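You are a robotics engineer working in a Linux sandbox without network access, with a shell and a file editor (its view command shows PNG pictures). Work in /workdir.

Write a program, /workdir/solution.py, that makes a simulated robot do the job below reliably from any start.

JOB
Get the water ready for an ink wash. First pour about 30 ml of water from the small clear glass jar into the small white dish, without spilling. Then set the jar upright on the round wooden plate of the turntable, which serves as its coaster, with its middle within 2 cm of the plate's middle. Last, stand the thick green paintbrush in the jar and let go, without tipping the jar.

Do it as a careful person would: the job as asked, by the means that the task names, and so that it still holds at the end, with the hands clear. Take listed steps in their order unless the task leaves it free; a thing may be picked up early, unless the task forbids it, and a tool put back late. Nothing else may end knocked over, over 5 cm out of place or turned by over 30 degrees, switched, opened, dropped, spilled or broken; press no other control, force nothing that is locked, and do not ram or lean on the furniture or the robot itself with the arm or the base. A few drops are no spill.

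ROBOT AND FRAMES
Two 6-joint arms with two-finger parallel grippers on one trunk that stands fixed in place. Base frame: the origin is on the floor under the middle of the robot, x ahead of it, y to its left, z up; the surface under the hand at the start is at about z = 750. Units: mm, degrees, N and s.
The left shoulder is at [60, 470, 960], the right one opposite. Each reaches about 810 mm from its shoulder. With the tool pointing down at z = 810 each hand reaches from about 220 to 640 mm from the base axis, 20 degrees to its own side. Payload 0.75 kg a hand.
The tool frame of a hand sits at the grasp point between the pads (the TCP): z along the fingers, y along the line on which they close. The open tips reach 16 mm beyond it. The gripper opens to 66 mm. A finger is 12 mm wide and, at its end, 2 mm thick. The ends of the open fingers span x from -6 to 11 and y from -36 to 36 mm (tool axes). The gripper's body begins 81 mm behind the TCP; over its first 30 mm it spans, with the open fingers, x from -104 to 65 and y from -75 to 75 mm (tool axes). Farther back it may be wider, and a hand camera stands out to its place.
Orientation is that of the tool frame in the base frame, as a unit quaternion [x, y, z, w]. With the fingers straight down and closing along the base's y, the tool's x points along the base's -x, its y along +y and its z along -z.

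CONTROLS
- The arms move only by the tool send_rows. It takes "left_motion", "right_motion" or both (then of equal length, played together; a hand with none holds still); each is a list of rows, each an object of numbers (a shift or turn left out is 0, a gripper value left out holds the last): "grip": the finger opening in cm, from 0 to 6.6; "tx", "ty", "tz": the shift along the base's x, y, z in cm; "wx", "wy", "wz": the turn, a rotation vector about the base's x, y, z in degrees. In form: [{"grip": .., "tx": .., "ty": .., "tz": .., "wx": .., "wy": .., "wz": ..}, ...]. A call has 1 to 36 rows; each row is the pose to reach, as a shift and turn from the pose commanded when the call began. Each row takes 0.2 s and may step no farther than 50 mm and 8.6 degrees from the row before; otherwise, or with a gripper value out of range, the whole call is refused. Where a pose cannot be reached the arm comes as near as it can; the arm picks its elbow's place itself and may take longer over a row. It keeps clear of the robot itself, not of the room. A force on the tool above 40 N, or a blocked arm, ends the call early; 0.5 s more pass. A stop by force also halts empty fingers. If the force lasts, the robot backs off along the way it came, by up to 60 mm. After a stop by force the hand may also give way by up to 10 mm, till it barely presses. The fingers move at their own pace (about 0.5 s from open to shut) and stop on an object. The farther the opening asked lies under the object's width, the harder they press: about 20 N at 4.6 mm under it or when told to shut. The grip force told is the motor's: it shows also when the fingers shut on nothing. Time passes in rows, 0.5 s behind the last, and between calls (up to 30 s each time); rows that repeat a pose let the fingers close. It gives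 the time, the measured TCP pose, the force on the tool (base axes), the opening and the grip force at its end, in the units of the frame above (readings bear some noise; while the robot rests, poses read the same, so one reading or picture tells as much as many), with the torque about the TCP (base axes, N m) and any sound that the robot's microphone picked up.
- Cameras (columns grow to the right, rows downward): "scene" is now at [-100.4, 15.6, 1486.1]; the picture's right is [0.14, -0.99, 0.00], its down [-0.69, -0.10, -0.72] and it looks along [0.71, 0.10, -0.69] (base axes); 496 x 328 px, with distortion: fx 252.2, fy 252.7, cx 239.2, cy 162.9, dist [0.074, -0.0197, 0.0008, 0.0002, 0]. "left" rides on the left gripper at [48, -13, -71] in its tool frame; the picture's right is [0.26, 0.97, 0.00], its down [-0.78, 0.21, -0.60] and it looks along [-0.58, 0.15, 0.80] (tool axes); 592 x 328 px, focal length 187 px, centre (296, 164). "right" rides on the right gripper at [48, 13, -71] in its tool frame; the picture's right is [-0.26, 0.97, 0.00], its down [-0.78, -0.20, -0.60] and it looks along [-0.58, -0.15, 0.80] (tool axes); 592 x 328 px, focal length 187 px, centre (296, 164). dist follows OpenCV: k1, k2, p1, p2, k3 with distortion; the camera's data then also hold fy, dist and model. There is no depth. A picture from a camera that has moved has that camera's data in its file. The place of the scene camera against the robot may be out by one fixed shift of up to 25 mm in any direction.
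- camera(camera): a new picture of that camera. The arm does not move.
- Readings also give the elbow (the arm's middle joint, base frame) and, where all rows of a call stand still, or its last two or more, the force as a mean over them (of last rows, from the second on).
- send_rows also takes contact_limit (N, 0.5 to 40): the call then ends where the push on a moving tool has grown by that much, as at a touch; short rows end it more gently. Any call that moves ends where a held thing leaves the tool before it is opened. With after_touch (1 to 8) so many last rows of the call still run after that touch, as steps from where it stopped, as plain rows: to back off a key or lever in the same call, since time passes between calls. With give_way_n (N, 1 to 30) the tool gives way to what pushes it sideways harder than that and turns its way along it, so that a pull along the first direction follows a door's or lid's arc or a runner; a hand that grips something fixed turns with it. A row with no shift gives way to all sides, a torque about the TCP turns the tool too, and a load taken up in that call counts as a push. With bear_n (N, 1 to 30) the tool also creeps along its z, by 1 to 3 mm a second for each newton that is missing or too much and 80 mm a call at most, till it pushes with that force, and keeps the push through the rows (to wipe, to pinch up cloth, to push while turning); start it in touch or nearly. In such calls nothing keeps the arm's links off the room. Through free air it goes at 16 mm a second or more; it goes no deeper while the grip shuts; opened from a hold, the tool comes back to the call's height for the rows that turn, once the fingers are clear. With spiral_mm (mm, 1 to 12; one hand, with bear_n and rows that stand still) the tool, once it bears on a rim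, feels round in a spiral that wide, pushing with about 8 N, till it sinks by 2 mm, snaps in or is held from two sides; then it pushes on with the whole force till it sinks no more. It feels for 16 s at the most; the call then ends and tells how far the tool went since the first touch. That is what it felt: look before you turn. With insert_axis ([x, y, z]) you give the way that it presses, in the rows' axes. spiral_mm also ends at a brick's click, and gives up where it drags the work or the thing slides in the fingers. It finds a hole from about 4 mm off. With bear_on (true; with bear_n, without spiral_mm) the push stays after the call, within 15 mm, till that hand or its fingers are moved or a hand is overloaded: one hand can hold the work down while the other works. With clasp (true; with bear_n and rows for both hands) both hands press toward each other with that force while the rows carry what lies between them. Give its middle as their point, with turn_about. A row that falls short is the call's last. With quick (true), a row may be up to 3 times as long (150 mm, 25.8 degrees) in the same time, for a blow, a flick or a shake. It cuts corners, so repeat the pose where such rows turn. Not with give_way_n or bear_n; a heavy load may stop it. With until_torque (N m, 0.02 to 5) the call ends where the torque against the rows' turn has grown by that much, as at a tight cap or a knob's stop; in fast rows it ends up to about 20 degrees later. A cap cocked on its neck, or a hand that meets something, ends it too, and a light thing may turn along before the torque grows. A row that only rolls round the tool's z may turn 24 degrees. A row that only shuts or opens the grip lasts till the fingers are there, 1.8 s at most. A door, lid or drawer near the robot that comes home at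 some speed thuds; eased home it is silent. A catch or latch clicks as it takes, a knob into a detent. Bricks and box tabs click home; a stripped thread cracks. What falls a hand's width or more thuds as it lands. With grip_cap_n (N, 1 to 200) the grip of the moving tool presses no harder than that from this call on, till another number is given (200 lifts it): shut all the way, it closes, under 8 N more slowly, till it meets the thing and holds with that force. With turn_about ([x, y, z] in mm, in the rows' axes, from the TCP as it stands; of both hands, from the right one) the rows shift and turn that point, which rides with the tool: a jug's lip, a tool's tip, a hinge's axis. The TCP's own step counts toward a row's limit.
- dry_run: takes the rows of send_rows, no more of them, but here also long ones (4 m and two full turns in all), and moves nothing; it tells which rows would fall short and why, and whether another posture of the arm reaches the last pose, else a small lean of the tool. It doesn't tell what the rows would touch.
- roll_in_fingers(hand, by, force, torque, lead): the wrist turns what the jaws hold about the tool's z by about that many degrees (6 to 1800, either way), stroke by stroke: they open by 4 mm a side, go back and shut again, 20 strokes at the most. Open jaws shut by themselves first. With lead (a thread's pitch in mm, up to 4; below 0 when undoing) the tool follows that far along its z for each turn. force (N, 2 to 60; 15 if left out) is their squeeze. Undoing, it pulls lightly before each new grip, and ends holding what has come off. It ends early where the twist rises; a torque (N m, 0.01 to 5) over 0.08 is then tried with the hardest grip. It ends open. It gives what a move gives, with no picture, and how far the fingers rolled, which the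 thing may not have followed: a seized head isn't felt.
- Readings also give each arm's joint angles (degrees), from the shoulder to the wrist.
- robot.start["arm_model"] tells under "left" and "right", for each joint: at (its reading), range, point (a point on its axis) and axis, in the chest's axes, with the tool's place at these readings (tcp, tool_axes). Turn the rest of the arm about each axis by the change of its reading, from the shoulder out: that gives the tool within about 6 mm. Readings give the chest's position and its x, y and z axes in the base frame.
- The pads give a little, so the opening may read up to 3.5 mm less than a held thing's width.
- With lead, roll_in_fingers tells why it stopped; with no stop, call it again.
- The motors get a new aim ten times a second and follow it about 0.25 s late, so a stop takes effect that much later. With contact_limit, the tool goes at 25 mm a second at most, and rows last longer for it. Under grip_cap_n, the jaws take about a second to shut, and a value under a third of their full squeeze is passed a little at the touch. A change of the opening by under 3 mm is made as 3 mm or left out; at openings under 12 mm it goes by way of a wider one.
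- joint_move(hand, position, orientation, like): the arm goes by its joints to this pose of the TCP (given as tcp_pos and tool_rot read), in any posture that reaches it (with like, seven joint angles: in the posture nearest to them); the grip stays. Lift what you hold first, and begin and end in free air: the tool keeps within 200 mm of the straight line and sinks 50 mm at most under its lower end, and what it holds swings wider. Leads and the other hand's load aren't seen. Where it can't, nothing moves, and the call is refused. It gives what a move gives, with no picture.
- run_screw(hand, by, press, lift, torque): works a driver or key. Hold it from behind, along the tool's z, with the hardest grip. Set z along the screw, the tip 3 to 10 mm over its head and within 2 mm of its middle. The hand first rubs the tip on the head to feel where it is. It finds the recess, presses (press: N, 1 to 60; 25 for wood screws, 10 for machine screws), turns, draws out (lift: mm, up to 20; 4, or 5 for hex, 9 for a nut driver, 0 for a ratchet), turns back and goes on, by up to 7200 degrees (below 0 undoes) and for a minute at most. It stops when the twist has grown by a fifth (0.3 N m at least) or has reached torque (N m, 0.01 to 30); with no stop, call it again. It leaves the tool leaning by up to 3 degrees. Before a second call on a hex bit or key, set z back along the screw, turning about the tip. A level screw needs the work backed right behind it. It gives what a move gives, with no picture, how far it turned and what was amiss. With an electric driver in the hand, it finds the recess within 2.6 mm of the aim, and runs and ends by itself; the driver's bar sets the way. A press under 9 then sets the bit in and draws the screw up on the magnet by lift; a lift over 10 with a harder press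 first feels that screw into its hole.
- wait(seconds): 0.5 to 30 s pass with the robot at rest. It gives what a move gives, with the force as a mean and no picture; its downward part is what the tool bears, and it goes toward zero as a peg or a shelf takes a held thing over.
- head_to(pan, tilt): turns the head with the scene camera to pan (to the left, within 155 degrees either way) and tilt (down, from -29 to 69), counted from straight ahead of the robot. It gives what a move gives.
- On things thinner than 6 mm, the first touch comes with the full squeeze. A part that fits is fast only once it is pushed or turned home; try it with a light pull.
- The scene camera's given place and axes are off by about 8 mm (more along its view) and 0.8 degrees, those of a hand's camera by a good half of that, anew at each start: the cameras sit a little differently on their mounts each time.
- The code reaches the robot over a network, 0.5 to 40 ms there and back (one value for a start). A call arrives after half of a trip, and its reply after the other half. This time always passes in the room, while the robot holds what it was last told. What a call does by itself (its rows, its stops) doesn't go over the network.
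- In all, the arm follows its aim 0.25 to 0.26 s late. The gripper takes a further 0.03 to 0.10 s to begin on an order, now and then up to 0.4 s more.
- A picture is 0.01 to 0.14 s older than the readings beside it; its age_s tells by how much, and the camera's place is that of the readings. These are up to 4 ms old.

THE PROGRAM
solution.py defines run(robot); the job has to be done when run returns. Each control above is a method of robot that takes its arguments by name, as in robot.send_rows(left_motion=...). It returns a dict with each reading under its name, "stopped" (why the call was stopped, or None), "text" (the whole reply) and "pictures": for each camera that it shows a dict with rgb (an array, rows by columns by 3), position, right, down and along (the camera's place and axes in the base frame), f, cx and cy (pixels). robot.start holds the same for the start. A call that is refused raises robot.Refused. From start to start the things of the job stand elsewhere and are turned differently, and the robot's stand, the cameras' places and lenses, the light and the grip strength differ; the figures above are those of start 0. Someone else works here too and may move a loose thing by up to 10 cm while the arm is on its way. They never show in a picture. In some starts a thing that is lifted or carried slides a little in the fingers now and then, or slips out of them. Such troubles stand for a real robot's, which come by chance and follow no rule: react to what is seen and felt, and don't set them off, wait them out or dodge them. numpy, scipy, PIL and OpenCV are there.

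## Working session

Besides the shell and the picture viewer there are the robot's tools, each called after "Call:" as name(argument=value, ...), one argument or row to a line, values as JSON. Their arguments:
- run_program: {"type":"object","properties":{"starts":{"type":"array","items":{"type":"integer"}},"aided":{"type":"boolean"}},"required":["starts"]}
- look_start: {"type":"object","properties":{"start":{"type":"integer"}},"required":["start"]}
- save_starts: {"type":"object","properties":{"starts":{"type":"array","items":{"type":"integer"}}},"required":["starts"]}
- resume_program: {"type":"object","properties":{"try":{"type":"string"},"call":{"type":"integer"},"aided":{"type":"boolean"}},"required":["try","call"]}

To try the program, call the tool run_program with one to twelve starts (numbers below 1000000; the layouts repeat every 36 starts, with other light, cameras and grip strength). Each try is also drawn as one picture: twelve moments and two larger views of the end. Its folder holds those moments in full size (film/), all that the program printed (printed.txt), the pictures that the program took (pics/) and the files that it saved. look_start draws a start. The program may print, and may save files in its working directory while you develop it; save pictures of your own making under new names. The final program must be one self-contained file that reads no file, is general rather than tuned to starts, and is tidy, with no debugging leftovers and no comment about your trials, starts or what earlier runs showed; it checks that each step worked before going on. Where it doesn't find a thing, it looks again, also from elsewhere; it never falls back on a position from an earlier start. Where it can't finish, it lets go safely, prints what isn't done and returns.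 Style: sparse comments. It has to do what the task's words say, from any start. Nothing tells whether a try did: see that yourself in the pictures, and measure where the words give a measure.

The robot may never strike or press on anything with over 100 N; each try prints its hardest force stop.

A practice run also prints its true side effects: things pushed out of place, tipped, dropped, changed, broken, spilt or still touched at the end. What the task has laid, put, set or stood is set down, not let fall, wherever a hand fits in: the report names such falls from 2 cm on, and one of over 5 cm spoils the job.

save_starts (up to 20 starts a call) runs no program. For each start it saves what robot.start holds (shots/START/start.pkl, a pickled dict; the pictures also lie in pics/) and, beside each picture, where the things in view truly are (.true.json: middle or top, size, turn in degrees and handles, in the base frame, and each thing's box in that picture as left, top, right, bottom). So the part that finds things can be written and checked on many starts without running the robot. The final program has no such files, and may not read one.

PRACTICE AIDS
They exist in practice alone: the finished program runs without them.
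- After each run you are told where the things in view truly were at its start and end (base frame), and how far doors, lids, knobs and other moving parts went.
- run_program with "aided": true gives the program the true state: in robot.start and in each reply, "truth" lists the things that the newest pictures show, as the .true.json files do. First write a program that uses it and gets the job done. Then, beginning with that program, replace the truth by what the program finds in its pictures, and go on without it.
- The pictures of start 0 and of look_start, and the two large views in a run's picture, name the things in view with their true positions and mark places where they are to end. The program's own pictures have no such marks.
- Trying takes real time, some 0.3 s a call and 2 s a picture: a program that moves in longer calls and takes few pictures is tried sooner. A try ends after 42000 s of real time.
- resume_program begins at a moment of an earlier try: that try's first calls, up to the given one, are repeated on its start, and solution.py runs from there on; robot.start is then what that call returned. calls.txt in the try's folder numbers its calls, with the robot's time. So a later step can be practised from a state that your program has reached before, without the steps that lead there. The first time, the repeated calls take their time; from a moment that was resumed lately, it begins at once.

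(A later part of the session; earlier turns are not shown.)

```bash
cd /workdir && md5sum solution.py final_057.py && diff -r p p_057; wc -l p/*.py; cat p/e_job.py
```

```text
b43be64d6b39f0a166c380ccd7524ce7  solution.py
b43be64d6b39f0a166c380ccd7524ce7  final_057.py
diff -r p/e_job.py p_057/e_job.py
167c167
<         # More lean gives the reach for a far dish or plate, but shows the rim more nearly edge on.
---
>         # More lean gives the reach for a far plate, but shows the rim more nearly edge on.
174,175c174
<                 if POURING in self.done or lean > 44 or self.can_pour(Hold(arm, (rim - p) @ R, UP @ R, 0, 1)):
<                     return p, R
---
>                 return p, R
292c291
<     def jar_pose(self, hold, point, out, tilt=0.0, lip=False):
---
>     def jar_pose(self, point, out, tilt=0.0, lip=False):
294c293
<         arm, rim, axis = hold[:3]
---
>         arm, rim, axis = self.hold[:3]
301c300
<         return self.jar_pose(self.hold, vec(*spot[:2], height), self.hold.arm.outward(spot))[:2]
---
>         return self.jar_pose(vec(*spot[:2], height), self.hold.arm.outward(spot))[:2]
400,404d398
<     def can_pour(self, hold):
<         """Near full stretch the arm falls short, and a jar that is tipped too little dribbles."""
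<         p, R, _ = self.jar_pose(hold, self.places[DISH] + 25 * UP, self.tip_axis, 65, True)
<         return hold.arm.reaches(p, R, 540)
< 
407,408c401
<         lip = self.places[DISH] + ahead * np.cross(UP, self.tip_axis)
<         p, R, skin = self.jar_pose(self.hold, lip, self.tip_axis, tilt, True)
---
>         p, R, skin = self.jar_pose(self.places[DISH] + ahead * np.cross(UP, self.tip_axis), self.tip_axis, tilt, True)
439a433
>         self.choose_tip_axis()
484d477
<             self.choose_tip_axis()
Only in p: x_pour1.py
  204 p/a_arm.py
  105 p/b_view.py
  149 p/c_ring.py
   64 p/d_brush.py
  754 p/e_job.py
  226 p/old_d_jar.py
   22 p/x_data1.py
    8 p/x_data2.py
    7 p/x_pass.py
    8 p/x_pour.py
    5 p/x_pour1.py
    6 p/x_resume.py
   15 p/x_run.py
   16 p/x_top.py
   48 p/z_spy.py
 1637 total


PLATE_TOP = TABLE + PLATE.height
# Points on the jar's outside, from the middle of its rim, with z along its axis.
JAR_SKIN = np.concatenate([circles(-depth * UP, UP, 31 if depth < 12 else 35, 24) for depth in np.linspace(0, 87, 30)])
MOUTH, ML_PER_MM = 28.3, 3.57
WANTED, ENOUGH = 30, 25
# A short, brisk dip keeps the water from running down the glass. It has to pass the level that is to remain.
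DIP, OVERSHOOT = (0.3, 0.45, 0.6, 0.72, 0.83, 0.92, 1, 1, 0.4), 4.9
AHEAD, GAP = -16, 5
# The jar travels so low that, should it slip, it comes to stand while its rim is still between the fingers.
LOW, OVER = 11, 16
PINCH_LEAN, PINCH_FLARE, PINCH_DEPTH = 25, 15, 18
BRUSH_GRIP, BRUSH_SLANT = 125, 9
POURING, PLACING, STANDING = "pouring the water", "setting the jar on the plate", "standing the brush in the jar"


class Lost(Exception):
    """A thing is no longer where it was seen or held."""


def lattice(*ranges):
    """All sums of multiples of these vectors, each given with its greatest multiple."""
    counts = np.meshgrid(*(np.arange(-most, most + 1) for _, most in ranges))
    return sum(count.reshape(-1, 1) * step for count, (step, _) in zip(counts, ranges))


def square(step, most):
    return lattice(*((step * axis, most) for axis in np.eye(3)[:2]))


def cube(step, most):
    return lattice(*((step * axis, most) for axis in np.eye(3)))


def apart(a, b):
    return norm(flat(a - b))


def solve(matrix, values):
    return np.linalg.lstsq(matrix, values, rcond=None)[0]


def brim_tilt(depth):
    """The tilt at which water that stands `depth` below the jar's rim comes to its lip."""
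    return np.degrees(np.arctan2(depth, MOUTH))


# How the jar sits in a hand: the middle of its rim and its axis in tool axes, the fingers' opening, how well it showed.
Hold = namedtuple("Hold", "arm rim axis width seen")


class Job:
    def __init__(self, robot):
        readings = dict(robot.start)
        self.robot = robot
        self.left, self.right = Arm(robot, "left", readings), Arm(robot, "right", readings)
        self.done = set()
        self.places = {}
        self.hold = None
        self.brush_rest = None
        self.brush_lifted = False
        self.first_depth = None
        self.faint_dish = None
        self.tip_axis = None
        self.dips = 0

    # Looking

    def park(self, arm):
        p, spot = arm.pose()[0], vec(300, 400 * arm.side, 1060)
        if p[2] < 960:
            arm.move(vec(*p[:2], 970))
        if norm(p - spot) > 30:
            arm.move(spot, leaning(arm.outward(spot), 15), 66)

    def other(self, arm):
        return self.right if arm is self.left else self.left

    def ground(self, point):
        return PLATE_TOP if PLATE in self.places and apart(point, self.places[PLATE]) < PLATE.radius else TABLE

    def see(self, view, kind, near=None, within=None, least=0.62):
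        """The best sight of the thing, or None. A fainter one will do where the thing is expected."""
        def merit(sight):
            return sight.seen + 0.12 * (near is not None and apart(sight.centre, near) < 30)

        sights = kind.find(view, near, within)
        if kind is JAR:
            # The edges of the dish can pass for the jar's rim.
            dish = self.see(view, DISH, least=0.88)
            sights += kind.find(view, near, within, PLATE_TOP)
            sights = [s for s in sights if not dish or view.beside(s.centre, dish.centre) > 32]
        return max((s for s in sights if merit(s) > least), key=merit, default=None)

    def note(self, arm, kind, sight):
        self.places[kind] = arm.level(sight, (self.ground(sight.centre) if kind is JAR else TABLE) + kind.height)
        return self.places[kind]

    def search(self, arm, kind, distance=200):
        """Look where the thing was, then all over the work area, and confirm it from close by."""
        sweep = [vec(x, y * arm.side, 800) for x, y in
                 ((430, 230), (530, 90), (370, 60), (470, -80), (570, 280), (330, 330), (640, 120), (470, 420))]
        last = [self.places[kind]] if kind in self.places else []
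        self.park(self.other(arm))
        for (far, yaw), spot in product(((300, 0), (240, -30)), last + sweep):
            arm.move(*arm.viewpoint(spot, far, yaw=yaw * arm.side), 66)
            view = View(arm)
            for thing in (JAR, DISH, PLATE):
                glimpse = thing is not kind and thing not in self.places and self.see(view, thing)
                if glimpse:
                    self.places[thing] = glimpse.centre
            sight = self.see(view, kind, self.places.get(kind))
            if sight:
                arm.move(*arm.viewpoint(sight.centre, distance))
                view = View(arm)
                sight = self.see(view, kind, sight.centre, 130, 0.7)
            if sight:
                self.note(arm, kind, sight)
                return view, sight
        raise Failed(f"the {kind.name} is not to be seen")

    # Moving with care

    def go(self, arm, p, R, **options):
        """Move with a load. A stop is tried once more, unless the fingers are empty."""
        for _ in range(2):
            if arm.settle(p, R, **options) and arm.width() > 1.5:
                return
            if arm.width() < 1.5:
                break
        raise Lost

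    def hover(self, arm, p, R):
        if arm.reaches(*arm.pose()):
            self.go(arm, p + 11 * UP, R, within=2.5, step=6, spin=2)

    def touch_down(self, arm, p, give, expected):
        """Lower the tool to p and on, till the soft arm stays `give` mm behind its command.

        Friction also holds it back, so it takes more while the tool is over `expected` mm above p.
        """
        behind = 0
        while behind < give + max(0, arm.pose()[0][2] - p[2] - expected):
            aim = arm.pose()[0] + 4 * arm.downward()
            if aim[2] < p[2] - 25:
                raise Lost
            if not arm.move(aim, step=2):
                break
            behind = max(0, behind + min(4, arm.pose()[0][2] - aim[2]) - 0.5)
        say('down', arm.pose()[0] - p, behind) #dbg

    def release(self, arm, opening=28):
        self.hold = self.brush_rest = None
        arm.move(grip=opening, hold=2)
        p, R = arm.pose()
        for _ in range(3):
            if arm.move(p - 70 * R[:, 2], step=10):
                break

    # The jar

    def pinch_pose(self, arm, rim):
        """The jar is wider than the hand, so its wall is pinched, along the slope from neck to shoulder."""
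        out = arm.outward(rim)
        wall, flare = rim - JAR.radius * arm.side * np.cross(UP, out), turn(-arm.side * PINCH_FLARE * out)
        # More lean gives the reach for a far dish or plate, but shows the rim more nearly edge on.
        least = PINCH_LEAN + np.interp(apart(self.places[PLATE], arm.shoulder), (705, 735), (0, 5))
        for lean in np.arange(least, 56, 2):
            R = flare @ leaning(out, lean)
            tips = wall + PINCH_DEPTH * flare @ (out * sin(lean) / cos(lean) / 2 - UP)
            p = tips - R @ vec(3.5, 0, 16)
            if arm.reaches(p, R) and arm.reaches(p - 100 * R[:, 2], R):
                if POURING in self.done or lean > 44 or self.can_pour(Hold(arm, (rim - p) @ R, UP @ R, 0, 1)):
                    return p, R
        raise Failed("the jar is out of reach")

    def approach_jar(self, arm):
        """Bring the fingers to just above the jar. Gives the water's depths below the rim, as gauged on the way."""
        rim, depths = self.places[JAR], []
        for back in (100, 70, 45):
            for _ in range(4):
                p, R = self.pinch_pose(arm, rim)
                arm.move(p - back * R[:, 2], R, 28, step=20)
                view = View(arm)
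                sight = self.see(view, JAR, rim, 120)
                if not sight:
                    break
                water = JAR.gauge(view, sight)
                say('water', water.depth, water.wet, swing(sight.normal, water.normal)) #dbg
                if water.wet > 0.5:
                    sight = water
                    depths.append(water.depth)
                before, rim = rim, self.note(arm, JAR, sight)
                if norm(rim - before) < back / 4:
                    break
            else:
                raise Lost
            if not sight and back < 100:
                raise Lost
        return depths

    def take_jar(self, arm):
        rim = self.places[JAR]
        for most in (16, 13, 8):
            p, R = self.pinch_pose(arm, rim)
            arm.move(p, R, step=8)
            view = View(arm)
            sight = JAR.follow(view, rim, UP, cube(1.1, 6), tilt=4)
            if sight.seen < 0.6:
                # Seen nearly edge on, the rim tells less than the water's edge.
                water = JAR.gauge(view, sight._replace(centre=rim, normal=UP))
                sight = water if water.wet > 0.55 else sight
            rim = sight.centre
            miss = self.pinch_pose(arm, rim)[0] - arm.pose()[0]
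            say('in', sight.seen, sight.wet, miss, swing(UP, sight.normal), arm.lift[2], arm.offsets) #dbg
            if max(sight.seen, sight.wet) < 0.45 or norm(miss) > most:
                raise Lost
            if abs(miss @ R[:, 1]) < 4 and norm(flat(miss)) < 5 and -2 < miss[2] < 4.5:
                break
        p, R = arm.pose()
        self.hold = Hold(arm, (rim - p) @ R, UP @ R, 0, 1)
        arm.move(grip=0, hold=4)
        self.watch_jar(standing=True)
        lifted = arm.pose()[0] + (LOW + 1) * UP
        self.go(arm, lifted, None, within=4, step=5)
        if self.ground(rim) == TABLE and apart(rim, self.roomy(rim)) > 4:
            self.go(arm, lifted + self.roomy(rim) - rim, None, within=4, step=8)
        self.watch_jar()
        self.check_grip(-1)

    def rim(self):
        p, R = self.hold.arm.pose()
        return p + R @ self.hold.rim

    def tilt(self):
        return norm(swing(UP, self.hold.arm.pose()[1] @ self.hold.axis))

    def watch_jar(self, standing=False):
        """Measure anew how the jar sits in the fingers. While it still stands, it cannot have slid far."""
        def credit(sight):
            # A finger's edge can pass for the rim of a jar that has moved up into the hand, which it never does.
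            return sight.seen * (standing or (sight.centre - rim) @ R[:, 2] > -7)

        arm = self.hold.arm
        if arm.width() < 1.5:
            raise Lost
        view, (p, R) = View(arm), arm.pose()
        rim, axis, inward = self.rim(), R @ self.hold.axis, R[:, 1]
        out = np.cross(inward, axis)
        sight, slid = JAR.fit(view, rim, axis, axis, pinched=True), False
        if standing:
            sight = JAR.follow(view, rim, axis, cube(1.1, 6), p, square(3, 1), pinched=True)
        elif credit(sight) < 0.85 * self.hold.seen or abs(arm.width() - self.hold.width) > 0.25:
            turns = lattice((4 * inward, 4), (3.5 * out, 4)) + 7 * arm.side * arm.outward(rim)
            shifts = lattice((axis, 13), (1.6 * out, 4), (inward, 2)) - 9 * axis
            rival = JAR.follow(view, rim, axis, shifts, p, turns, tilt=8, pinched=True)
            slid = credit(rival) > credit(sight) + 0.15
            sight = rival if slid else sight
        seen = credit(sight)
        water = sight #dbg
        if sight.normal[2] > cos(36):
            water = JAR.gauge(view, sight, np.arange(33, 52, 0.5), lattice((2 * inward, 3), (2 * out, 3)), True)
            sight = water if water.wet > 0.45 and credit(water) else sight
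        elif not (slid and seen > 0.55):
            # Without the water's edge the rim tells the axis poorly, so that is kept unless the jar has slid.
            sight = JAR.fit(view, sight.centre, axis, axis, tilt=0.02, pinched=True)
        say('held', seen, (sight.centre - p) @ R, 'axis', sight.normal @ R * 57.3, 'tilt', norm(swing(UP, sight.normal)), 'w', arm.width(), 'wet', water.wet, water.depth, 'true', [SPY.truth.get('water jar', {}).get(k) for k in ('centre', 'tilt')]) #dbg
        self.hold = self.hold._replace(width=arm.width())
        if seen < 0.2:
            raise Lost
        self.hold = Hold(arm, (sight.centre - p) @ R, sight.normal @ R, arm.width(), seen)
        return view

    def has_slid(self):
        return abs(self.hold.arm.width() - self.hold.width) > 0.15

    def check_grip(self, most):
        """The jar has to be taken anew once its rim has slid to `most` mm beyond the TCP."""
        if self.has_slid():
            self.watch_jar()
        if self.hold.rim[2] > most:
            say('slid too far') #dbg
            raise Lost

    def check_steady(self, before):
        """A jar that has shifted while being tipped would pour too soon or too late."""
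        self.check_grip(1)
        if norm(self.hold.rim - before.rim) > 5.5 or abs(self.hold.width - before.width) > 1.2:
            raise Lost

    def jar_pose(self, hold, point, out, tilt=0.0, lip=False):
        """Tool pose that has the middle of the rim, or the lip, at this point; and the jar's skin then."""
        arm, rim, axis = hold[:3]
        jar = turn(-arm.side * tilt * out) @ axes(UP, out)
< truncated lines 353-502 >
            self.watch_dish(10, 0.12)
            self.check_steady(upright)
            arm.follow(self.tilting(28, brim - 10))
            self.watch_jar()
            self.check_steady(upright)
            SPY.truth and say('  tilt', self.tilt(), SPY.truth['water jar']['tilt'], 'jar-dish error', self.rim() - 43 * arm.pose()[1] @ self.hold.axis - self.places[DISH] + 12.5 * UP - (vec(*SPY.truth['water jar']['centre']) - SPY.truth['mixing dish']['centre']), self.tip_axis * 10) #dbg
            self.go(arm, *self.pour_pose(brim - 6, AHEAD, GAP), step=4, spin=1.5)
            self.check_steady(upright)
            say('ready', self.tilt(), SPY.truth.get('water jar', {}).get('tilt'), 'brim', brim, 'peak', peak, 'depth', depth, 'amount', amount) #dbg
            self.dips += 1
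            tilts = [brim - 2] + [brim + part * (peak - brim) for part in DIP] + [brim - 4]
            if arm.follow([self.pour_pose(tilt, AHEAD, GAP) for tilt in tilts] + self.tilting(brim - 10, 35)):
                self.watch_jar()
        finally:
            if arm.width() > 1.5:
                arm.follow(self.tilting(min(self.tilt(), brim - 10), 0))

    def gauge_dish(self):
        """How much water the dish holds, or None if no water's edge shows in it."""
        for distance in (200, 170, 230):
            water = DISH.gauge(*self.search(self.left, DISH, distance))
            if not self.dips:
                return 0
            say('GAUGE', water.wet, water.depth, DISH.volume(water.depth)) #dbg
            if water.wet > 0.75 and 4 < water.depth < 21:
                return DISH.volume(water.depth)
        return None

    def pour(self):
        arm = self.left
        if PLATE not in self.places or not self.dips:
            self.search(arm, PLATE, 300)
        while True:
            poured = self.gauge_dish()
            if poured is not None and poured >= ENOUGH:
                break
            if self.dips > 3:
                raise Failed("too little water has gone into the dish")
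            self.choose_tip_axis()
            self.search(arm, JAR)
            depths = self.approach_jar(arm)
            if not depths:
                raise Lost
            depth = np.median(depths)
            if not self.dips:
                self.first_depth = depth
            if poured is None:
                poured = (depth - self.first_depth) * ML_PER_MM
                if poured >= ENOUGH:
                    break
            self.take_jar(arm)
            self.dip(depth, WANTED - poured)
            water = DISH.gauge(*self.watch_dish(16, 0))
            say('EARLY', water.seen, water.wet, water.depth, DISH.volume(water.depth)) #dbg
            if water.wet > 0.5 and DISH.volume(water.depth) < ENOUGH - 2:
                self.put_aside()
            else:
                self.put_on_plate()
        print(f"The dish holds about {poured:.0f} ml.")

    # The jar on the plate

    def jar_offset(self):
        """How far the jar stands from the plate's middle, as one picture shows them both."""
        arm = self.right
        self.park(self.left)
        for distance in (300, 340, 320):
            arm.move(*arm.viewpoint(self.places[PLATE] + 30 * UP, distance), 66)
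            view = View(arm)
            plate, jar = self.see(view, PLATE, self.places[PLATE], 120), self.see(view, JAR, self.places[PLATE], 120)
            if plate and jar:
                offset = flat(turn(swing(plate.normal, UP)) @ (jar.centre - plate.centre))
                self.note(arm, PLATE, plate)
                say('offset', offset, SPY.truth and vec(*SPY.truth['water jar']['centre']) - SPY.truth['turntable plate']['centre']) #dbg
                return offset
        raise Lost

    def jar_hand(self):
        """The right hand centres the jar where the left one has fallen short, unless it is out of its reach."""
        jar = self.places[JAR]
        return self.left if self.ground(jar) == TABLE and apart(jar, self.right.shoulder) > 640 else self.right

    def place_jar(self):
        for _ in range(5):
            try:
                self.search(self.jar_hand(), JAR)
            except Failed:
                self.search(self.other(self.jar_hand()), JAR)
            arm = self.jar_hand()
            if self.ground(self.places[JAR]) == TABLE:
                self.search(arm, PLATE, 300)
                self.search(arm, JAR)
            elif norm(self.jar_offset()) < 11:
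                return
            self.approach_jar(arm)
            self.take_jar(arm)
            self.put_on_plate()
        raise Failed("the jar is off the plate's middle")

    # The brush

    def see_brush(self, near, within):
        """The lying brush, or None. One that shows through the jar may be standing in it, and does not count."""
        view, jar = View(self.right), self.places[JAR] - 35 * UP
        brush = lying_brush(view, flat(near) + (self.ground(near) + 7) * UP, within)
        say('brush', brush and (brush.tip + 95 * brush.along, brush.along * 57.3), SPY.truth.get('ink brush', {}).get('centre')) #dbg
        if brush and min(view.beside(brush.tip + place * brush.along, jar) for place in (FERRULE_END, 190)) > 45:
            return brush
        return None

    def search_brush(self):
        arm, plate = self.right, self.places[PLATE]
        for x, y in ((0, -150), (-100, -150), (80, -180), (0, -270), (-110, -270), (-150, 0), (-60, 160), (110, -20)):
            spot = vec(plate[0] + x, plate[1] + y, TABLE)
            arm.move(*arm.viewpoint(spot, 330), 66)
            brush = self.see_brush(spot, 280)
            if brush:
                return brush
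        raise Failed("the brush is not to be seen")

    def approach_brush(self):
        arm, brush = self.right, self.search_brush()
        for height in (140, 85):
            for _ in range(3):
                before = brush.tip + BRUSH_GRIP * brush.along
                arm.move(before + height * UP - (30 + 0.3 * height) * brush.along, axes(-UP, -brush.along), 44)
                seen = self.see_brush(before, 200)
                brush = seen or brush
                if norm(brush.tip + BRUSH_GRIP * brush.along - before) < 20:
                    break
        return brush

    def pinch_brush(self, brush, place):
        """Shut the fingers on the lying brush, `place` mm from its tip."""
        arm, grip, across = self.right, brush.tip + place * brush.along, np.cross(UP, brush.along)
        # The hand leans away from the plate, with the fingertips down at the table.
        R = axes(sin(6) * across * np.sign(across @ (self.places[PLATE] - grip)) - cos(6) * UP, -brush.along)
        p = flat(grip) + (self.ground(grip) + 1.5) * UP - R @ vec(3.5, 0, 16.5)
        arm.move(vec(*p[:2], arm.pose()[0][2]), R, 27)
        for _ in range(3):
            arm.settle(p - 24 * R[:, 2], R, step=15)
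            seen = brush_near(View(arm), brush, across)
            if not seen:
                raise Lost
            miss = (seen.tip + seen.along * ((grip - seen.tip) @ seen.along) - grip) @ across
            say('aside', miss, seen.along * 57.3, arm.pose()[0] + 24 * R[:, 2] - p) #dbg
            if abs(miss) > 15:
                raise Lost
            grip, p = grip + miss * across, p + miss * across
            if abs(miss) < 3:
                break
        self.hover(arm, p, R)
        self.touch_down(arm, p, 3, -3)
        self.brush_rest = p, R
        if not arm.move(grip=0, hold=4):
            arm.move(grip=0, hold=4)

    def take_brush(self):
        def room(place):
            return apart(brush.tip + place * brush.along, plate) - PLATE.radius

        def ease(place):
            return arm.reaches(brush.tip + place * brush.along, axes(-UP, -brush.along), 590), room(place)

        arm, plate, brush = self.right, self.places[PLATE], self.approach_brush()
        if -15 < room(BRUSH_GRIP) < 28:
            # With no room for a finger beside the plate, the brush is first drawn away by one end.
            self.pinch_brush(brush, max((42, 172), key=ease))
            p, R = self.brush_rest
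            self.brush_rest = p + 45 * unit(flat(brush.tip + BRUSH_GRIP * brush.along - plate)), R
            self.lay_brush_back()
            self.release(arm)
            brush = self.approach_brush()
        self.pinch_brush(brush, BRUSH_GRIP)
        self.go(arm, arm.pose()[0] + 30 * UP, None, within=8, step=8)
        say('width', arm.width()) #dbg
        if not 4 < arm.width() < 14:
            raise Lost

    def brush_pose(self, tip, out):
        """Tool pose that holds the brush nearly upright, its top leaning toward `out`, with its tip there."""
        R = axes(out * cos(BRUSH_SLANT) - UP * sin(BRUSH_SLANT), -UP)
        return tip - R @ vec(3.5 + BRUSH_GRIP, 0, 10), R

    def lay_brush_back(self):
        arm, (p, R) = self.right, self.brush_rest
        if arm.pose()[0][2] > p[2] + 60:
            self.go(arm, vec(*arm.pose()[0][:2], self.places[JAR][2] + BRUSH_GRIP + 45), None, within=10, step=16)
            self.go(arm, vec(*p[:2], arm.pose()[0][2]), None, within=10, step=16)
            self.go(arm, p + 130 * UP, R, within=10, step=16, spin=5)
        self.hover(arm, p, R)
        self.touch_down(arm, p, 3, -3)

    def watch_mouth(self, least):
        """The left hand's pictures of the jar's mouth from several sides, each with the middle of the mouth."""
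        eye, jar = self.left, self.places[JAR]
        for yaw, distance, lean in ((15, 240, 40), (-30, 240, 40), (-5, 215, 35), (-40, 220, 40), (25, 220, 35)):
            eye.move(*eye.viewpoint(jar + 30 * UP, distance, lean, yaw), 66)
            view = View(eye)
            sights = [s for s in JAR.find(view, jar, 70, PLATE_TOP)
                      if s.seen > least and apart(s.centre, jar) < 55 and abs(s.centre[2] - jar[2]) < 16]
            say('mouth', [(s.centre - jar, round(s.seen, 2)) for s in sights]) #dbg
            if sights:
                yield view, max(sights, key=lambda s: s.seen).centre

    def hanging_brush(self, along):
        """The held brush, with its tip counted from the middle of the mouth, from two lines of sight."""
        normals, offsets, heights = [], [], []
        for view, mouth in self.watch_mouth(0.55):
            brush = brush_near(view, Brush(mouth + 25 * along, along), unit(np.cross(along, mouth - view.eye)))
            if not brush:
                continue
            ferrule = brush.tip + FERRULE_END * brush.along
            sight_line = unit(ferrule - view.eye)
            normals.append(unit(np.cross(sight_line, brush.along)))
            heights.append(np.cross(sight_line, normals[-1]))
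            offsets.append((normals[-1] @ (ferrule - mouth), heights[-1] @ (ferrule - mouth)))
            say('  line', brush.tip - mouth, swing(along, brush.along)) #dbg
            if norm(np.cross(normals[0], normals[-1])) > sin(20):
                ferrule = solve(np.r_[normals, 0.3 * np.array(heights)], np.ravel(offsets * vec(1, 0.3), "F"))
                along = unit(solve(np.r_[normals, 0.1 * np.eye(3)], np.r_[np.zeros(len(normals)), along]))
                return Brush(ferrule - FERRULE_END * along, along)
        self.done.discard(PLACING)
        raise Lost

    def brush_in_jar(self):
        stands = any(brush_stands(view, mouth) for view, mouth in self.watch_mouth(0.4))
        say('end', stands, [SPY.truth.get('ink brush', {}).get(k) for k in ('centre', 'tilt', 'foot_top_z')]) #dbg
        self.park(self.left)
        return stands

    def place_brush(self):
        if self.brush_lifted and self.brush_in_jar():
            return
        arm, jar = self.right, self.places[JAR]
        # Turned aside from the forearm's line, where the wrist would lock.
        out = turn(35 * UP) @ arm.outward(jar)
        along = UP * cos(BRUSH_SLANT) + out * sin(BRUSH_SLANT)
        self.take_brush()
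        self.brush_lifted = True
        p, R = arm.pose()
        if R[:, 0] @ out > 0:
            # Taken the other way round, it is first turned back above the jar's height.
            self.go(arm, vec(*p[:2], jar[2] + 40), None, within=10, step=16)
            self.go(arm, arm.pose()[0], leaning(arm.outward(p), 0), within=10)
        self.go(arm, *self.brush_pose(vec(*arm.pose()[0][:2], jar[2] + 35), out), within=10, step=16, spin=5)
        self.go(arm, *self.brush_pose(jar + 35 * along, out), within=4, step=16, spin=4)
        for _ in range(4):
            brush = self.hanging_brush(along)
            miss = 15 * brush.along - brush.tip
            say('hang', brush.tip, brush.along * 57.3, 'miss', miss, [SPY.truth.get('ink brush', {}).get(k) for k in ('centre', 'tilt', 'foot_top_z')], SPY.truth.get('water jar', {}).get('centre'), jar) #dbg
            if brush.along[2] < cos(25):
                raise Lost
            above = arm.pose()[0] + miss
            self.go(arm, above, None, within=3, step=8)
            if norm(miss) < 14:
                break
        else:
            raise Lost
        self.go(arm, above - (15 + JAR.height - 5) * brush.along, None, within=8, step=8)
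        View(self.left); say('low', [SPY.truth.get('ink brush', {}).get(k) for k in ('centre', 'tilt', 'foot_top_z')]) #dbg
        self.release(arm, 40)
        self.park(arm)
        if not self.brush_in_jar():
            raise Lost

    # When something has slipped or was moved

    def free_hands(self):
        """Set down what is still held, and take both hands up."""
        if self.hold:
            if self.hold.arm.width() > 1.5:
                self.put_aside()
            else:
                self.places[JAR] = self.rim()
                self.release(self.hold.arm)
        if self.brush_rest:
            self.park(self.left)
            if self.right.width() > 1.5:
                self.lay_brush_back()
            self.release(self.right)
        for arm in (self.left, self.right):
            p = arm.pose()[0]
            if p[2] < 930:
                arm.move(vec(*p[:2], 940), step=15)

    def attempt(self, work, tries):
        for _ in range(tries):
            try:
                self.free_hands()
                return work()
            except (Lost, self.robot.Refused):
                say('RECOVER', _tb.format_exc().split('\n')[-4:-2], [f.name for f in _tb.extract_tb(__import__('sys').exc_info()[2])]); print('recover', SPY.n, [f.name for f in _tb.extract_tb(__import__('sys').exc_info()[2])][2:]) #dbg
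                continue
        raise Failed("things kept slipping or moving")

    def work(self):
        for name, step in ((POURING, self.pour), (PLACING, self.place_jar), (STANDING, self.place_brush)):
            if name not in self.done:
                step()
                self.done.add(name)
        if norm(self.jar_offset()) > 20:
            self.done.discard(PLACING)
            raise Failed("the jar has been pushed off the plate's middle")
        self.park(self.right)

    def withdraw(self):
        self.park(self.right)
        self.park(self.left)
```

```bash
cd /workdir && sed -n 288,450p p/e_job.py
```

```text
        self.check_grip(1)
        if norm(self.hold.rim - before.rim) > 5.5 or abs(self.hold.width - before.width) > 1.2:
            raise Lost

    def jar_pose(self, hold, point, out, tilt=0.0, lip=False):
        """Tool pose that has the middle of the rim, or the lip, at this point; and the jar's skin then."""
        arm, rim, axis = hold[:3]
        jar = turn(-arm.side * tilt * out) @ axes(UP, out)
        R = jar @ axes(axis, np.cross(vec(0, 1, 0), axis)).T
        centre = point - lip * JAR.radius * arm.side * jar[:, 1]
        return centre - R @ rim, R, centre + JAR_SKIN @ jar.T

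    def upright_pose(self, spot, height):
        return self.jar_pose(self.hold, vec(*spot[:2], height), self.hold.arm.outward(spot))[:2]

    def rise_needed(self, skin, margin):
        """How far the jar has to go up to clear table, dish and plate."""
        ground = np.full(len(skin), TABLE)
        for kind in (DISH, PLATE):
            over = np.linalg.norm((skin - self.places[kind])[:, :2], axis=1) < kind.radius + margin
            ground[over] = np.maximum(ground[over], TABLE + kind.height + 1)
        return np.max(ground - skin[:, 2])

    def roomy(self, spot):
        """The nearest spot on the table at which the jar has room beside dish and plate."""
        for kind in (DISH, PLATE):
            away = flat(spot - self.places[kind])
            spot = spot + unit(away) * max(0, kind.radius + 54 - norm(away))
        return spot

    def carry(self, goal, most):
        """Take the jar upright to above the goal, round what is in the way and no higher than need be."""
        arm, start = self.hold.arm, self.rim()
        spots = np.linspace(start, goal, int(apart(start, goal) / 70) + 2)[1:-1]
        if self.ground(start) == self.ground(goal) == PLATE_TOP:
            spots = []
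        for spot in [*map(self.roomy, spots), goal]:
            rim = self.rim()
            if apart(rim, spot) < 8:
                continue
            if apart(rim, start) > 8:
                self.watch_jar()
                self.check_grip(most)
            floor = min(self.ground(rim), self.ground(spot)) + JAR.height
            height = max(self.rise_needed(flat(place) + JAR_SKIN, 8) for place in np.linspace(rim, spot, 20))
            room, step = (OVER, 22) if height > floor + 2 else (LOW, 14)
            height += room
            if not arm.reaches(*self.upright_pose(spot, height), 598):
                raise Lost
            if height > rim[2] + 8:
                self.go(arm, *self.upright_pose(rim, height), within=6, step=step, spin=3)
            self.go(arm, *self.upright_pose(spot, height), within=6, step=step, spin=3)
            say('leg', spot, height - floor, self.rim() - flat(spot) - height * UP) #dbg

    def lift_clear(self):
        """A jar that has slid down onto the plate would turn it, if it were moved sideways there."""
        arm, rim, tilt = self.hold.arm, self.rim(), self.tilt()
        gap = rim[2] - JAR.height * cos(tilt) - 35 * sin(tilt) - PLATE_TOP
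        say('gap', gap, tilt) #dbg
        if self.ground(rim) == PLATE_TOP and gap < 4:
            self.go(arm, arm.pose()[0] + (LOW - gap) * UP, None, within=4, step=5)

    def set_down(self, goal):
        arm = self.hold.arm
        for _ in range(2):
            self.lift_clear()
            p, R = self.upright_pose(goal, self.ground(goal) + JAR.height)
            self.hover(arm, p, R)
            if not self.has_slid():
                break
            self.watch_jar()
        self.touch_down(arm, p, 4.5, 5)
        self.places[JAR] = self.rim()
        say('put', [SPY.truth.get('water jar', {}).get(k) for k in ('centre', 'tilt')]) #dbg
        self.release(arm)

    def put_aside(self):
        """Set the jar down about where it is, but not on the plate's edge."""
        goal = self.rim()
        if apart(goal, self.places[PLATE]) > 85:
            goal = self.roomy(goal)
        self.carry(goal, np.inf)
        self.set_down(goal)

    def landing(self):
        """The spot on the plate that is as near its middle as the hand reaches."""
        arm, plate = self.hold.arm, self.places[PLATE]
        spots = [plate - short * arm.outward(plate) for short in range(0, 69, 2)]
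        top = PLATE_TOP + JAR.height + OVER
        return next((spot for spot in spots if arm.reaches(*self.upright_pose(spot, top), 584)), spots[-1])

    def put_on_plate(self):
        self.carry(self.landing(), 6)
        plate = PLATE.follow(self.watch_jar(), self.places[PLATE], UP, square(2, 12), tilt=0.02)
        say('plate', plate.seen, plate.centre - self.places[PLATE], SPY.truth and self.rim() - plate.centre - vec(*SPY.truth['water jar']['centre']) + SPY.truth['turntable plate']['centre'], 'short', apart(self.landing(), self.places[PLATE])) #dbg
        if plate.seen > 0.3 and abs(plate.centre[2] - PLATE_TOP) < 10:
            self.places[PLATE] = vec(*plate.centre[:2], PLATE_TOP)
        if apart(self.rim(), self.places[PLATE]) > 78:
            self.carry(self.landing(), 6)
        self.set_down(self.landing())

    # Pouring

    def choose_tip_axis(self):
        """The jar tips about the arm's line to the dish, turned till the jar's bottom misses the plate."""
        dish = self.places[DISH]
        for yaw in range(0, 25, 2):
            self.tip_axis = turn(-yaw * UP) @ self.left.outward(dish)
            if apart(dish - 100 * np.cross(UP, self.tip_axis), self.places[PLATE]) > PLATE.radius + 50:
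                break
        say('yaw', yaw) #dbg

    def can_pour(self, hold):
        """Near full stretch the arm falls short, and a jar that is tipped too little dribbles."""
        p, R, _ = self.jar_pose(hold, self.places[DISH] + 25 * UP, self.tip_axis, 65, True)
        return hold.arm.reaches(p, R, 540)

    def pour_pose(self, tilt, ahead, gap, margin=1):
        """The jar's lip is `ahead` of the dish's middle, and the jar `gap` above what it would touch."""
        lip = self.places[DISH] + ahead * np.cross(UP, self.tip_axis)
        p, R, skin = self.jar_pose(self.hold, lip, self.tip_axis, tilt, True)
        return p + UP * (self.rise_needed(skin, margin) + gap), R

    def tilting(self, first, last):
        tilts = np.linspace(first, last, int(abs(last - first) / 2.5) + 2)
        aheads = np.interp(tilts, (0, 28, 48), (-75, -31, AHEAD))
        return [self.pour_pose(tilt, ahead, LOW - tilt / 15, 6) for tilt, ahead in zip(tilts, aheads)]

    def watch_dish(self, reach, least):
        """Measure jar and dish in one picture. At least so much of the dish has to show near its place."""
        view = self.watch_jar()
        sight = DISH.follow(view, self.places[DISH], UP, cube(2, reach // 2), tilt=0.02)
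        say('dish', sight.seen, sight.centre - self.places[DISH]) #dbg
        if sight.seen < least:
            raise Lost
        return view, sight

    def aim_at_dish(self):
        """Correct the dish's place. Against white paper it shows faintly; then a new look has to find it unmoved."""
        dish = self.places[DISH]
        view, sight = self.watch_dish(24, 0.15)
        if sight.seen > 0.35:
            line = sight.centre - view.eye
            self.places[DISH] = view.eye + line * (dish[2] - view.eye[2]) / line[2]
        elif self.faint_dish is None or apart(self.faint_dish, dish) > 20:
            self.faint_dish = dish
            raise Lost

    def dip(self, depth, amount):
        """Pour this amount from the jar, whose water stands `depth` below its rim."""
        arm, dish = self.left, self.places[DISH]
        brim, peak = brim_tilt(depth), brim_tilt(depth + amount / ML_PER_MM) + OVERSHOOT
        self.carry(dish - 105 * np.cross(UP, self.tip_axis), 1)
        self.aim_at_dish()
        self.check_grip(1)
        upright = self.hold
        try:
            arm.follow(self.tilting(0, 28))
            self.watch_dish(10, 0.12)
            self.check_steady(upright)
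            arm.follow(self.tilting(28, brim - 10))
            self.watch_jar()
            self.check_steady(upright)
```

```bash
cd /workdir && cat p/a_arm.py p/x_run.py p/x_pour1.py; cat t94.py
```

```text
"""Pour water from the jar into the dish, set the jar on the turntable, stand the brush in it.

Lengths are in mm, angles in degrees, volumes in ml.
"""
from collections import namedtuple
from itertools import product

import cv2
import numpy as np
from scipy.optimize import least_squares
from scipy.spatial.transform import Rotation

UP = np.array([0.0, 0.0, 1.0])
TABLE = 750.0


class Failed(Exception):
    pass


def vec(*values):
    return np.array(values, float)


def norm(v):
    return float(np.linalg.norm(v))


def unit(v):
    return np.asarray(v, float) / norm(v)


def flat(v):
    return vec(v[0], v[1], 0)


def sin(angle):
    return np.sin(np.radians(angle))


def cos(angle):
    return np.cos(np.radians(angle))


def turn(rotvec):
    return Rotation.from_rotvec(np.radians(rotvec)).as_matrix()


def rotvec(matrix):
    return np.degrees(Rotation.from_matrix(matrix).as_rotvec())


def swing(a, b):
    """Rotation vector of the shortest turn from direction a to direction b."""
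    axis = np.cross(a, b)
    return axis / (norm(axis) + 1e-12) * np.degrees(np.arctan2(norm(axis), a @ b))


def axes(z, x):
    z = unit(z)
    x = unit(x - z * (x @ z))
    return np.stack([x, np.cross(z, x), z], 1)


def leaning(out, lean):
    """Tool axes for fingers that point down and, by `lean`, toward `out`."""
    return axes(out * sin(lean) - UP * cos(lean), -out)


class Arm:
    JOINTS = [0, 1, 3, 4, 5, 6]
    # How far friction holds each joint behind its command.
    LAG = vec(0.15, 1.25, 0.6, 0.25, 0.25, 0.25)

    def __init__(self, robot, name, readings):
        self.robot, self.name, self.readings = robot, name, readings
        self.side = 1 if name == "left" else -1
        model, chest = robot.start["arm_model"][name], vec(*robot.start["chest position"])
        self.zero, self.limits, points, spins = (
            np.array(model[key], float)[self.JOINTS] for key in ("at", "range", "point", "axis"))
        self.points = points + chest
        self.spins = spins / np.linalg.norm(spins, axis=1)[:, None]
        self.tool = model["tcp"] + chest, turn(rotvec(np.transpose(model["tool_axes"])))
        self.shoulder = chest + vec(60, 470 * self.side, 0)
        self.heading = np.zeros(6)
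        self.mounts = []
        # What the camera has shown of the readings' errors: in each joint, and in height besides.
        self.offsets, self.doubt, self.lift = np.zeros(6), np.diag(vec(0, 1, 1, 3, 2, 2) ** 2), np.zeros(3)

    def read(self, key):
        return np.array(self.readings[f"{self.name}_{key}"], float)

    def joints(self):
        return self.read("joint angles")[self.JOINTS] + self.offsets

    def pose(self):
        (p0, R0, _, _), (p, R, _, _) = self.forward(self.joints() - self.offsets), self.forward(self.joints())
        tool = Rotation.from_quat(self.read("tool_rot")).as_matrix()
        return self.read("tcp_pos") + p - p0 + self.lift, R @ R0.T @ tool

    def level(self, sight, top):
        """Learn from this sight of a level circle at height `top`. Gives its centre."""
        before, (_, _, points, spins) = self.pose(), self.forward(self.joints())
        effect = np.c_[spins[:, :2], np.radians(np.cross(spins, sight.centre - points)[:, 2])].T
        miss = np.r_[swing(sight.normal, UP)[:2], top - (sight.centre - self.lift)[2]]
        gain = self.doubt @ effect.T @ np.linalg.inv(effect @ self.doubt @ effect.T + np.diag(vec(0.7, 0.7, 4) ** 2))
        self.offsets = self.offsets + gain @ miss
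        self.doubt = self.doubt - gain @ effect @ self.doubt + np.diag(vec(0, 0.05, 0.05, 0.1, 0.1, 0.1) ** 2)
        p, R = self.pose()
        centre = p + R @ before[1].T @ (sight.centre - before[0])
        self.lift = self.lift + UP * (top - centre[2])
        return vec(*centre[:2], top)

    def width(self):
        return float(self.read("gripper_width"))

    def forward(self, joints):
        R, t, points, spins = np.eye(3), np.zeros(3), [], []
        for point, spin, step in zip(self.points, self.spins, turn(self.spins * (joints - self.zero)[:, None])):
            points.append(R @ point + t)
            spins.append(R @ spin)
            R, t = R @ step, t + R @ (point - step @ point)
        return R @ self.tool[0] + t, R @ self.tool[1], np.array(points), np.array(spins)

    def inverse(self, p, R, joints=None):
        joints, p = self.joints() if joints is None else joints, p - self.lift
        for _ in range(80):
            at, S, points, spins = self.forward(joints)
            miss = np.r_[p - at, 200 * np.radians(rotvec(R @ S.T))]
            if norm(miss) < 0.05:
                break
            J = np.r_[np.cross(spins, at - points).T, 200 * spins.T]
            step = np.degrees(J.T @ np.linalg.solve(J @ J.T + 25 * np.eye(6), miss))
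            joints = np.clip(joints + step * min(1, 15 / np.abs(step).max()), *self.limits.T)
        return joints

    def reaches(self, p, R, stretch=568):
        return norm(p - 200 * R[:, 2] - self.shoulder) < stretch

    def downward(self):
        """Straight down or, at full stretch, the way that the shoulder alone swings the hand."""
        p, R = self.pose()
        _, _, points, spins = self.forward(self.joints())
        way = np.cross(spins[1], p - self.lift - 200 * R[:, 2] - points[1])
        return -UP if self.reaches(p, R) else -way / way[2]

    def follow(self, poses, grip=None):
        """Play the poses, one a row, with each joint led by its lag. True if nothing stopped it."""
        joints = rest = self.inverse(*self.pose())
        p0, R0 = self.forward(joints - self.offsets + self.heading * self.LAG)[:2]
        rows = [np.zeros(6)]
        for p, R in poses:
            joints = self.inverse(p, R, joints)
            moves = np.abs(joints - rest) > 0.08
            self.heading = np.where(moves, np.sign(joints - rest), self.heading)
            rest = np.where(moves, joints, rest)
            p, R = self.forward(joints - self.offsets + self.heading * self.LAG)[:2]
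            row = np.r_[p - p0, rotvec(R @ R0.T)]
            size = max(norm(row[:3] - rows[-1][:3]) / 48, norm(rotvec(turn(row[3:]) @ turn(-rows[-1][3:]))) / 8.3)
            rows += list(np.linspace(rows[-1], row, int(size) + 2)[1:])
        motion = [dict(zip(("tx", "ty", "tz", "wx", "wy", "wz"), map(float, row / vec(10, 10, 10, 1, 1, 1))))
                  for row in rows[1:]]
        if grip is not None:
            motion[0]["grip"] = grip / 10
        reply = self.robot.send_rows(**{f"{self.name}_motion": motion})
        self.readings.update(reply)
        if reply["stopped"]:
            self.heading = np.zeros(6)
        return not reply["stopped"]

    def move(self, p=None, R=None, grip=None, step=35, spin=6, hold=0):
        """Go along a straight line, by `step` mm and `spin` degrees a row, and stay for `hold` rows."""
        p0, R0 = self.pose()
        p, R = p0 if p is None else p, R0 if R is None else R
        twist = rotvec(R @ R0.T)
        count = int(max(norm(p - p0) / step, norm(twist) / spin)) + 1
        parts = np.r_[np.arange(1, count + 1) / count, np.ones(hold)]
        poses = [(p0 + part * (p - p0), turn(part * twist) @ R0) for part in parts]
        return all(self.follow(poses[i:i + 24], grip) for i in range(0, len(poses), 24))

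    def settle(self, p, R, within=2.0, **options):
        """Move, and make up for what the soft joints have missed. At full stretch that would only make them hunt."""
        for _ in range(3):
            if not self.move(p, R, **options):
                return False
            if norm(self.pose()[0] - p) < within or not self.reaches(*self.pose()):
                break
        return True

    def outward(self, point):
        return unit(flat(point - self.shoulder))

    def viewpoint(self, point, distance, lean=15, yaw=0):
        """A pose that shows the point in the part of the picture which the fingers leave free."""
        for lean in range(lean, 76, 5):
            R = turn(yaw * UP) @ leaning(self.outward(point), lean)
            p = point - R @ (vec(48, -13 * self.side, -71) + distance * unit([-0.22, 0.05 * self.side, 1]))
            if self.reaches(p, R):
                break
        return p, R

    def picture(self):
        return self.robot.camera(camera=self.name)["pictures"][self.name]["rgb"]



def run(robot):
    job = Job(robot)
    try:
        job.attempt(job.work, 24)
    except Failed as trouble:
        print(f"Stopped: {trouble}.")
        try:
            job.attempt(job.withdraw, 3)
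        except Failed:
            print("A hand could not set its load down.")
    for name in (POURING, PLACING, STANDING):
        if name not in job.done:
            print(f"Not done: {name}.")


def run(robot):
    job = Job(robot)
    job.attempt(job.pour, 6)
from sh import *
import json
S=code('a_arm','b_view','c_ring','d_brush','e_job')
S.say=lambda *a:None
st=pickle.load(open('shots/0/start.pkl','rb'))
seen={}
for f in glob.glob('shots/*/pics/*scene*.true.json'):
    s=int(f.split('/')[1]); t=json.load(open(f)); t=t.get('things',t) if isinstance(t,dict) else t
    T={x['name']:x for x in t}
    if all(k in T for k in('water jar','mixing dish')) and ('turntable' in T or 'turntable plate' in T):
        pl=T['turntable']['top'] if 'turntable' in T else T['turntable plate']['centre']
        seen[s%36]=(T['water jar']['centre'],T['mixing dish']['centre'],pl)
pickle.dump(seen,open('v/layouts.pkl','wb'))
for l,(j,d,pl) in sorted(seen.items()):
    job=S.Job(types.SimpleNamespace(start=st)); a=job.left
    job.places={S.JAR:S.vec(*j[:2],837),S.DISH:S.vec(*d[:2],777),S.PLATE:S.vec(*pl[:2],794)}
    job.choose_tip_axis(); out=[]
    for lean in (25,31,37,43):
        S.PINCH_LEAN=lean
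        p,R=job.pinch_pose(a,job.places[S.JAR]); job.hold=S.Hold(a,(job.places[S.JAR]-p)@R,S.UP@R,0,1)
        w=[S.norm(q-200*Q[:,2]-a.shoulder) for q,Q in (job.pour_pose(t,-16,5) for t in (47,64))]
        out.append('%.0f:%.0f/%.0f'%(np.degrees(np.arcsin(R[:,2]@a.outward(job.places[S.JAR]))),*w))
    print(l,j[:2],d[:2],pl[:2],*out)
```

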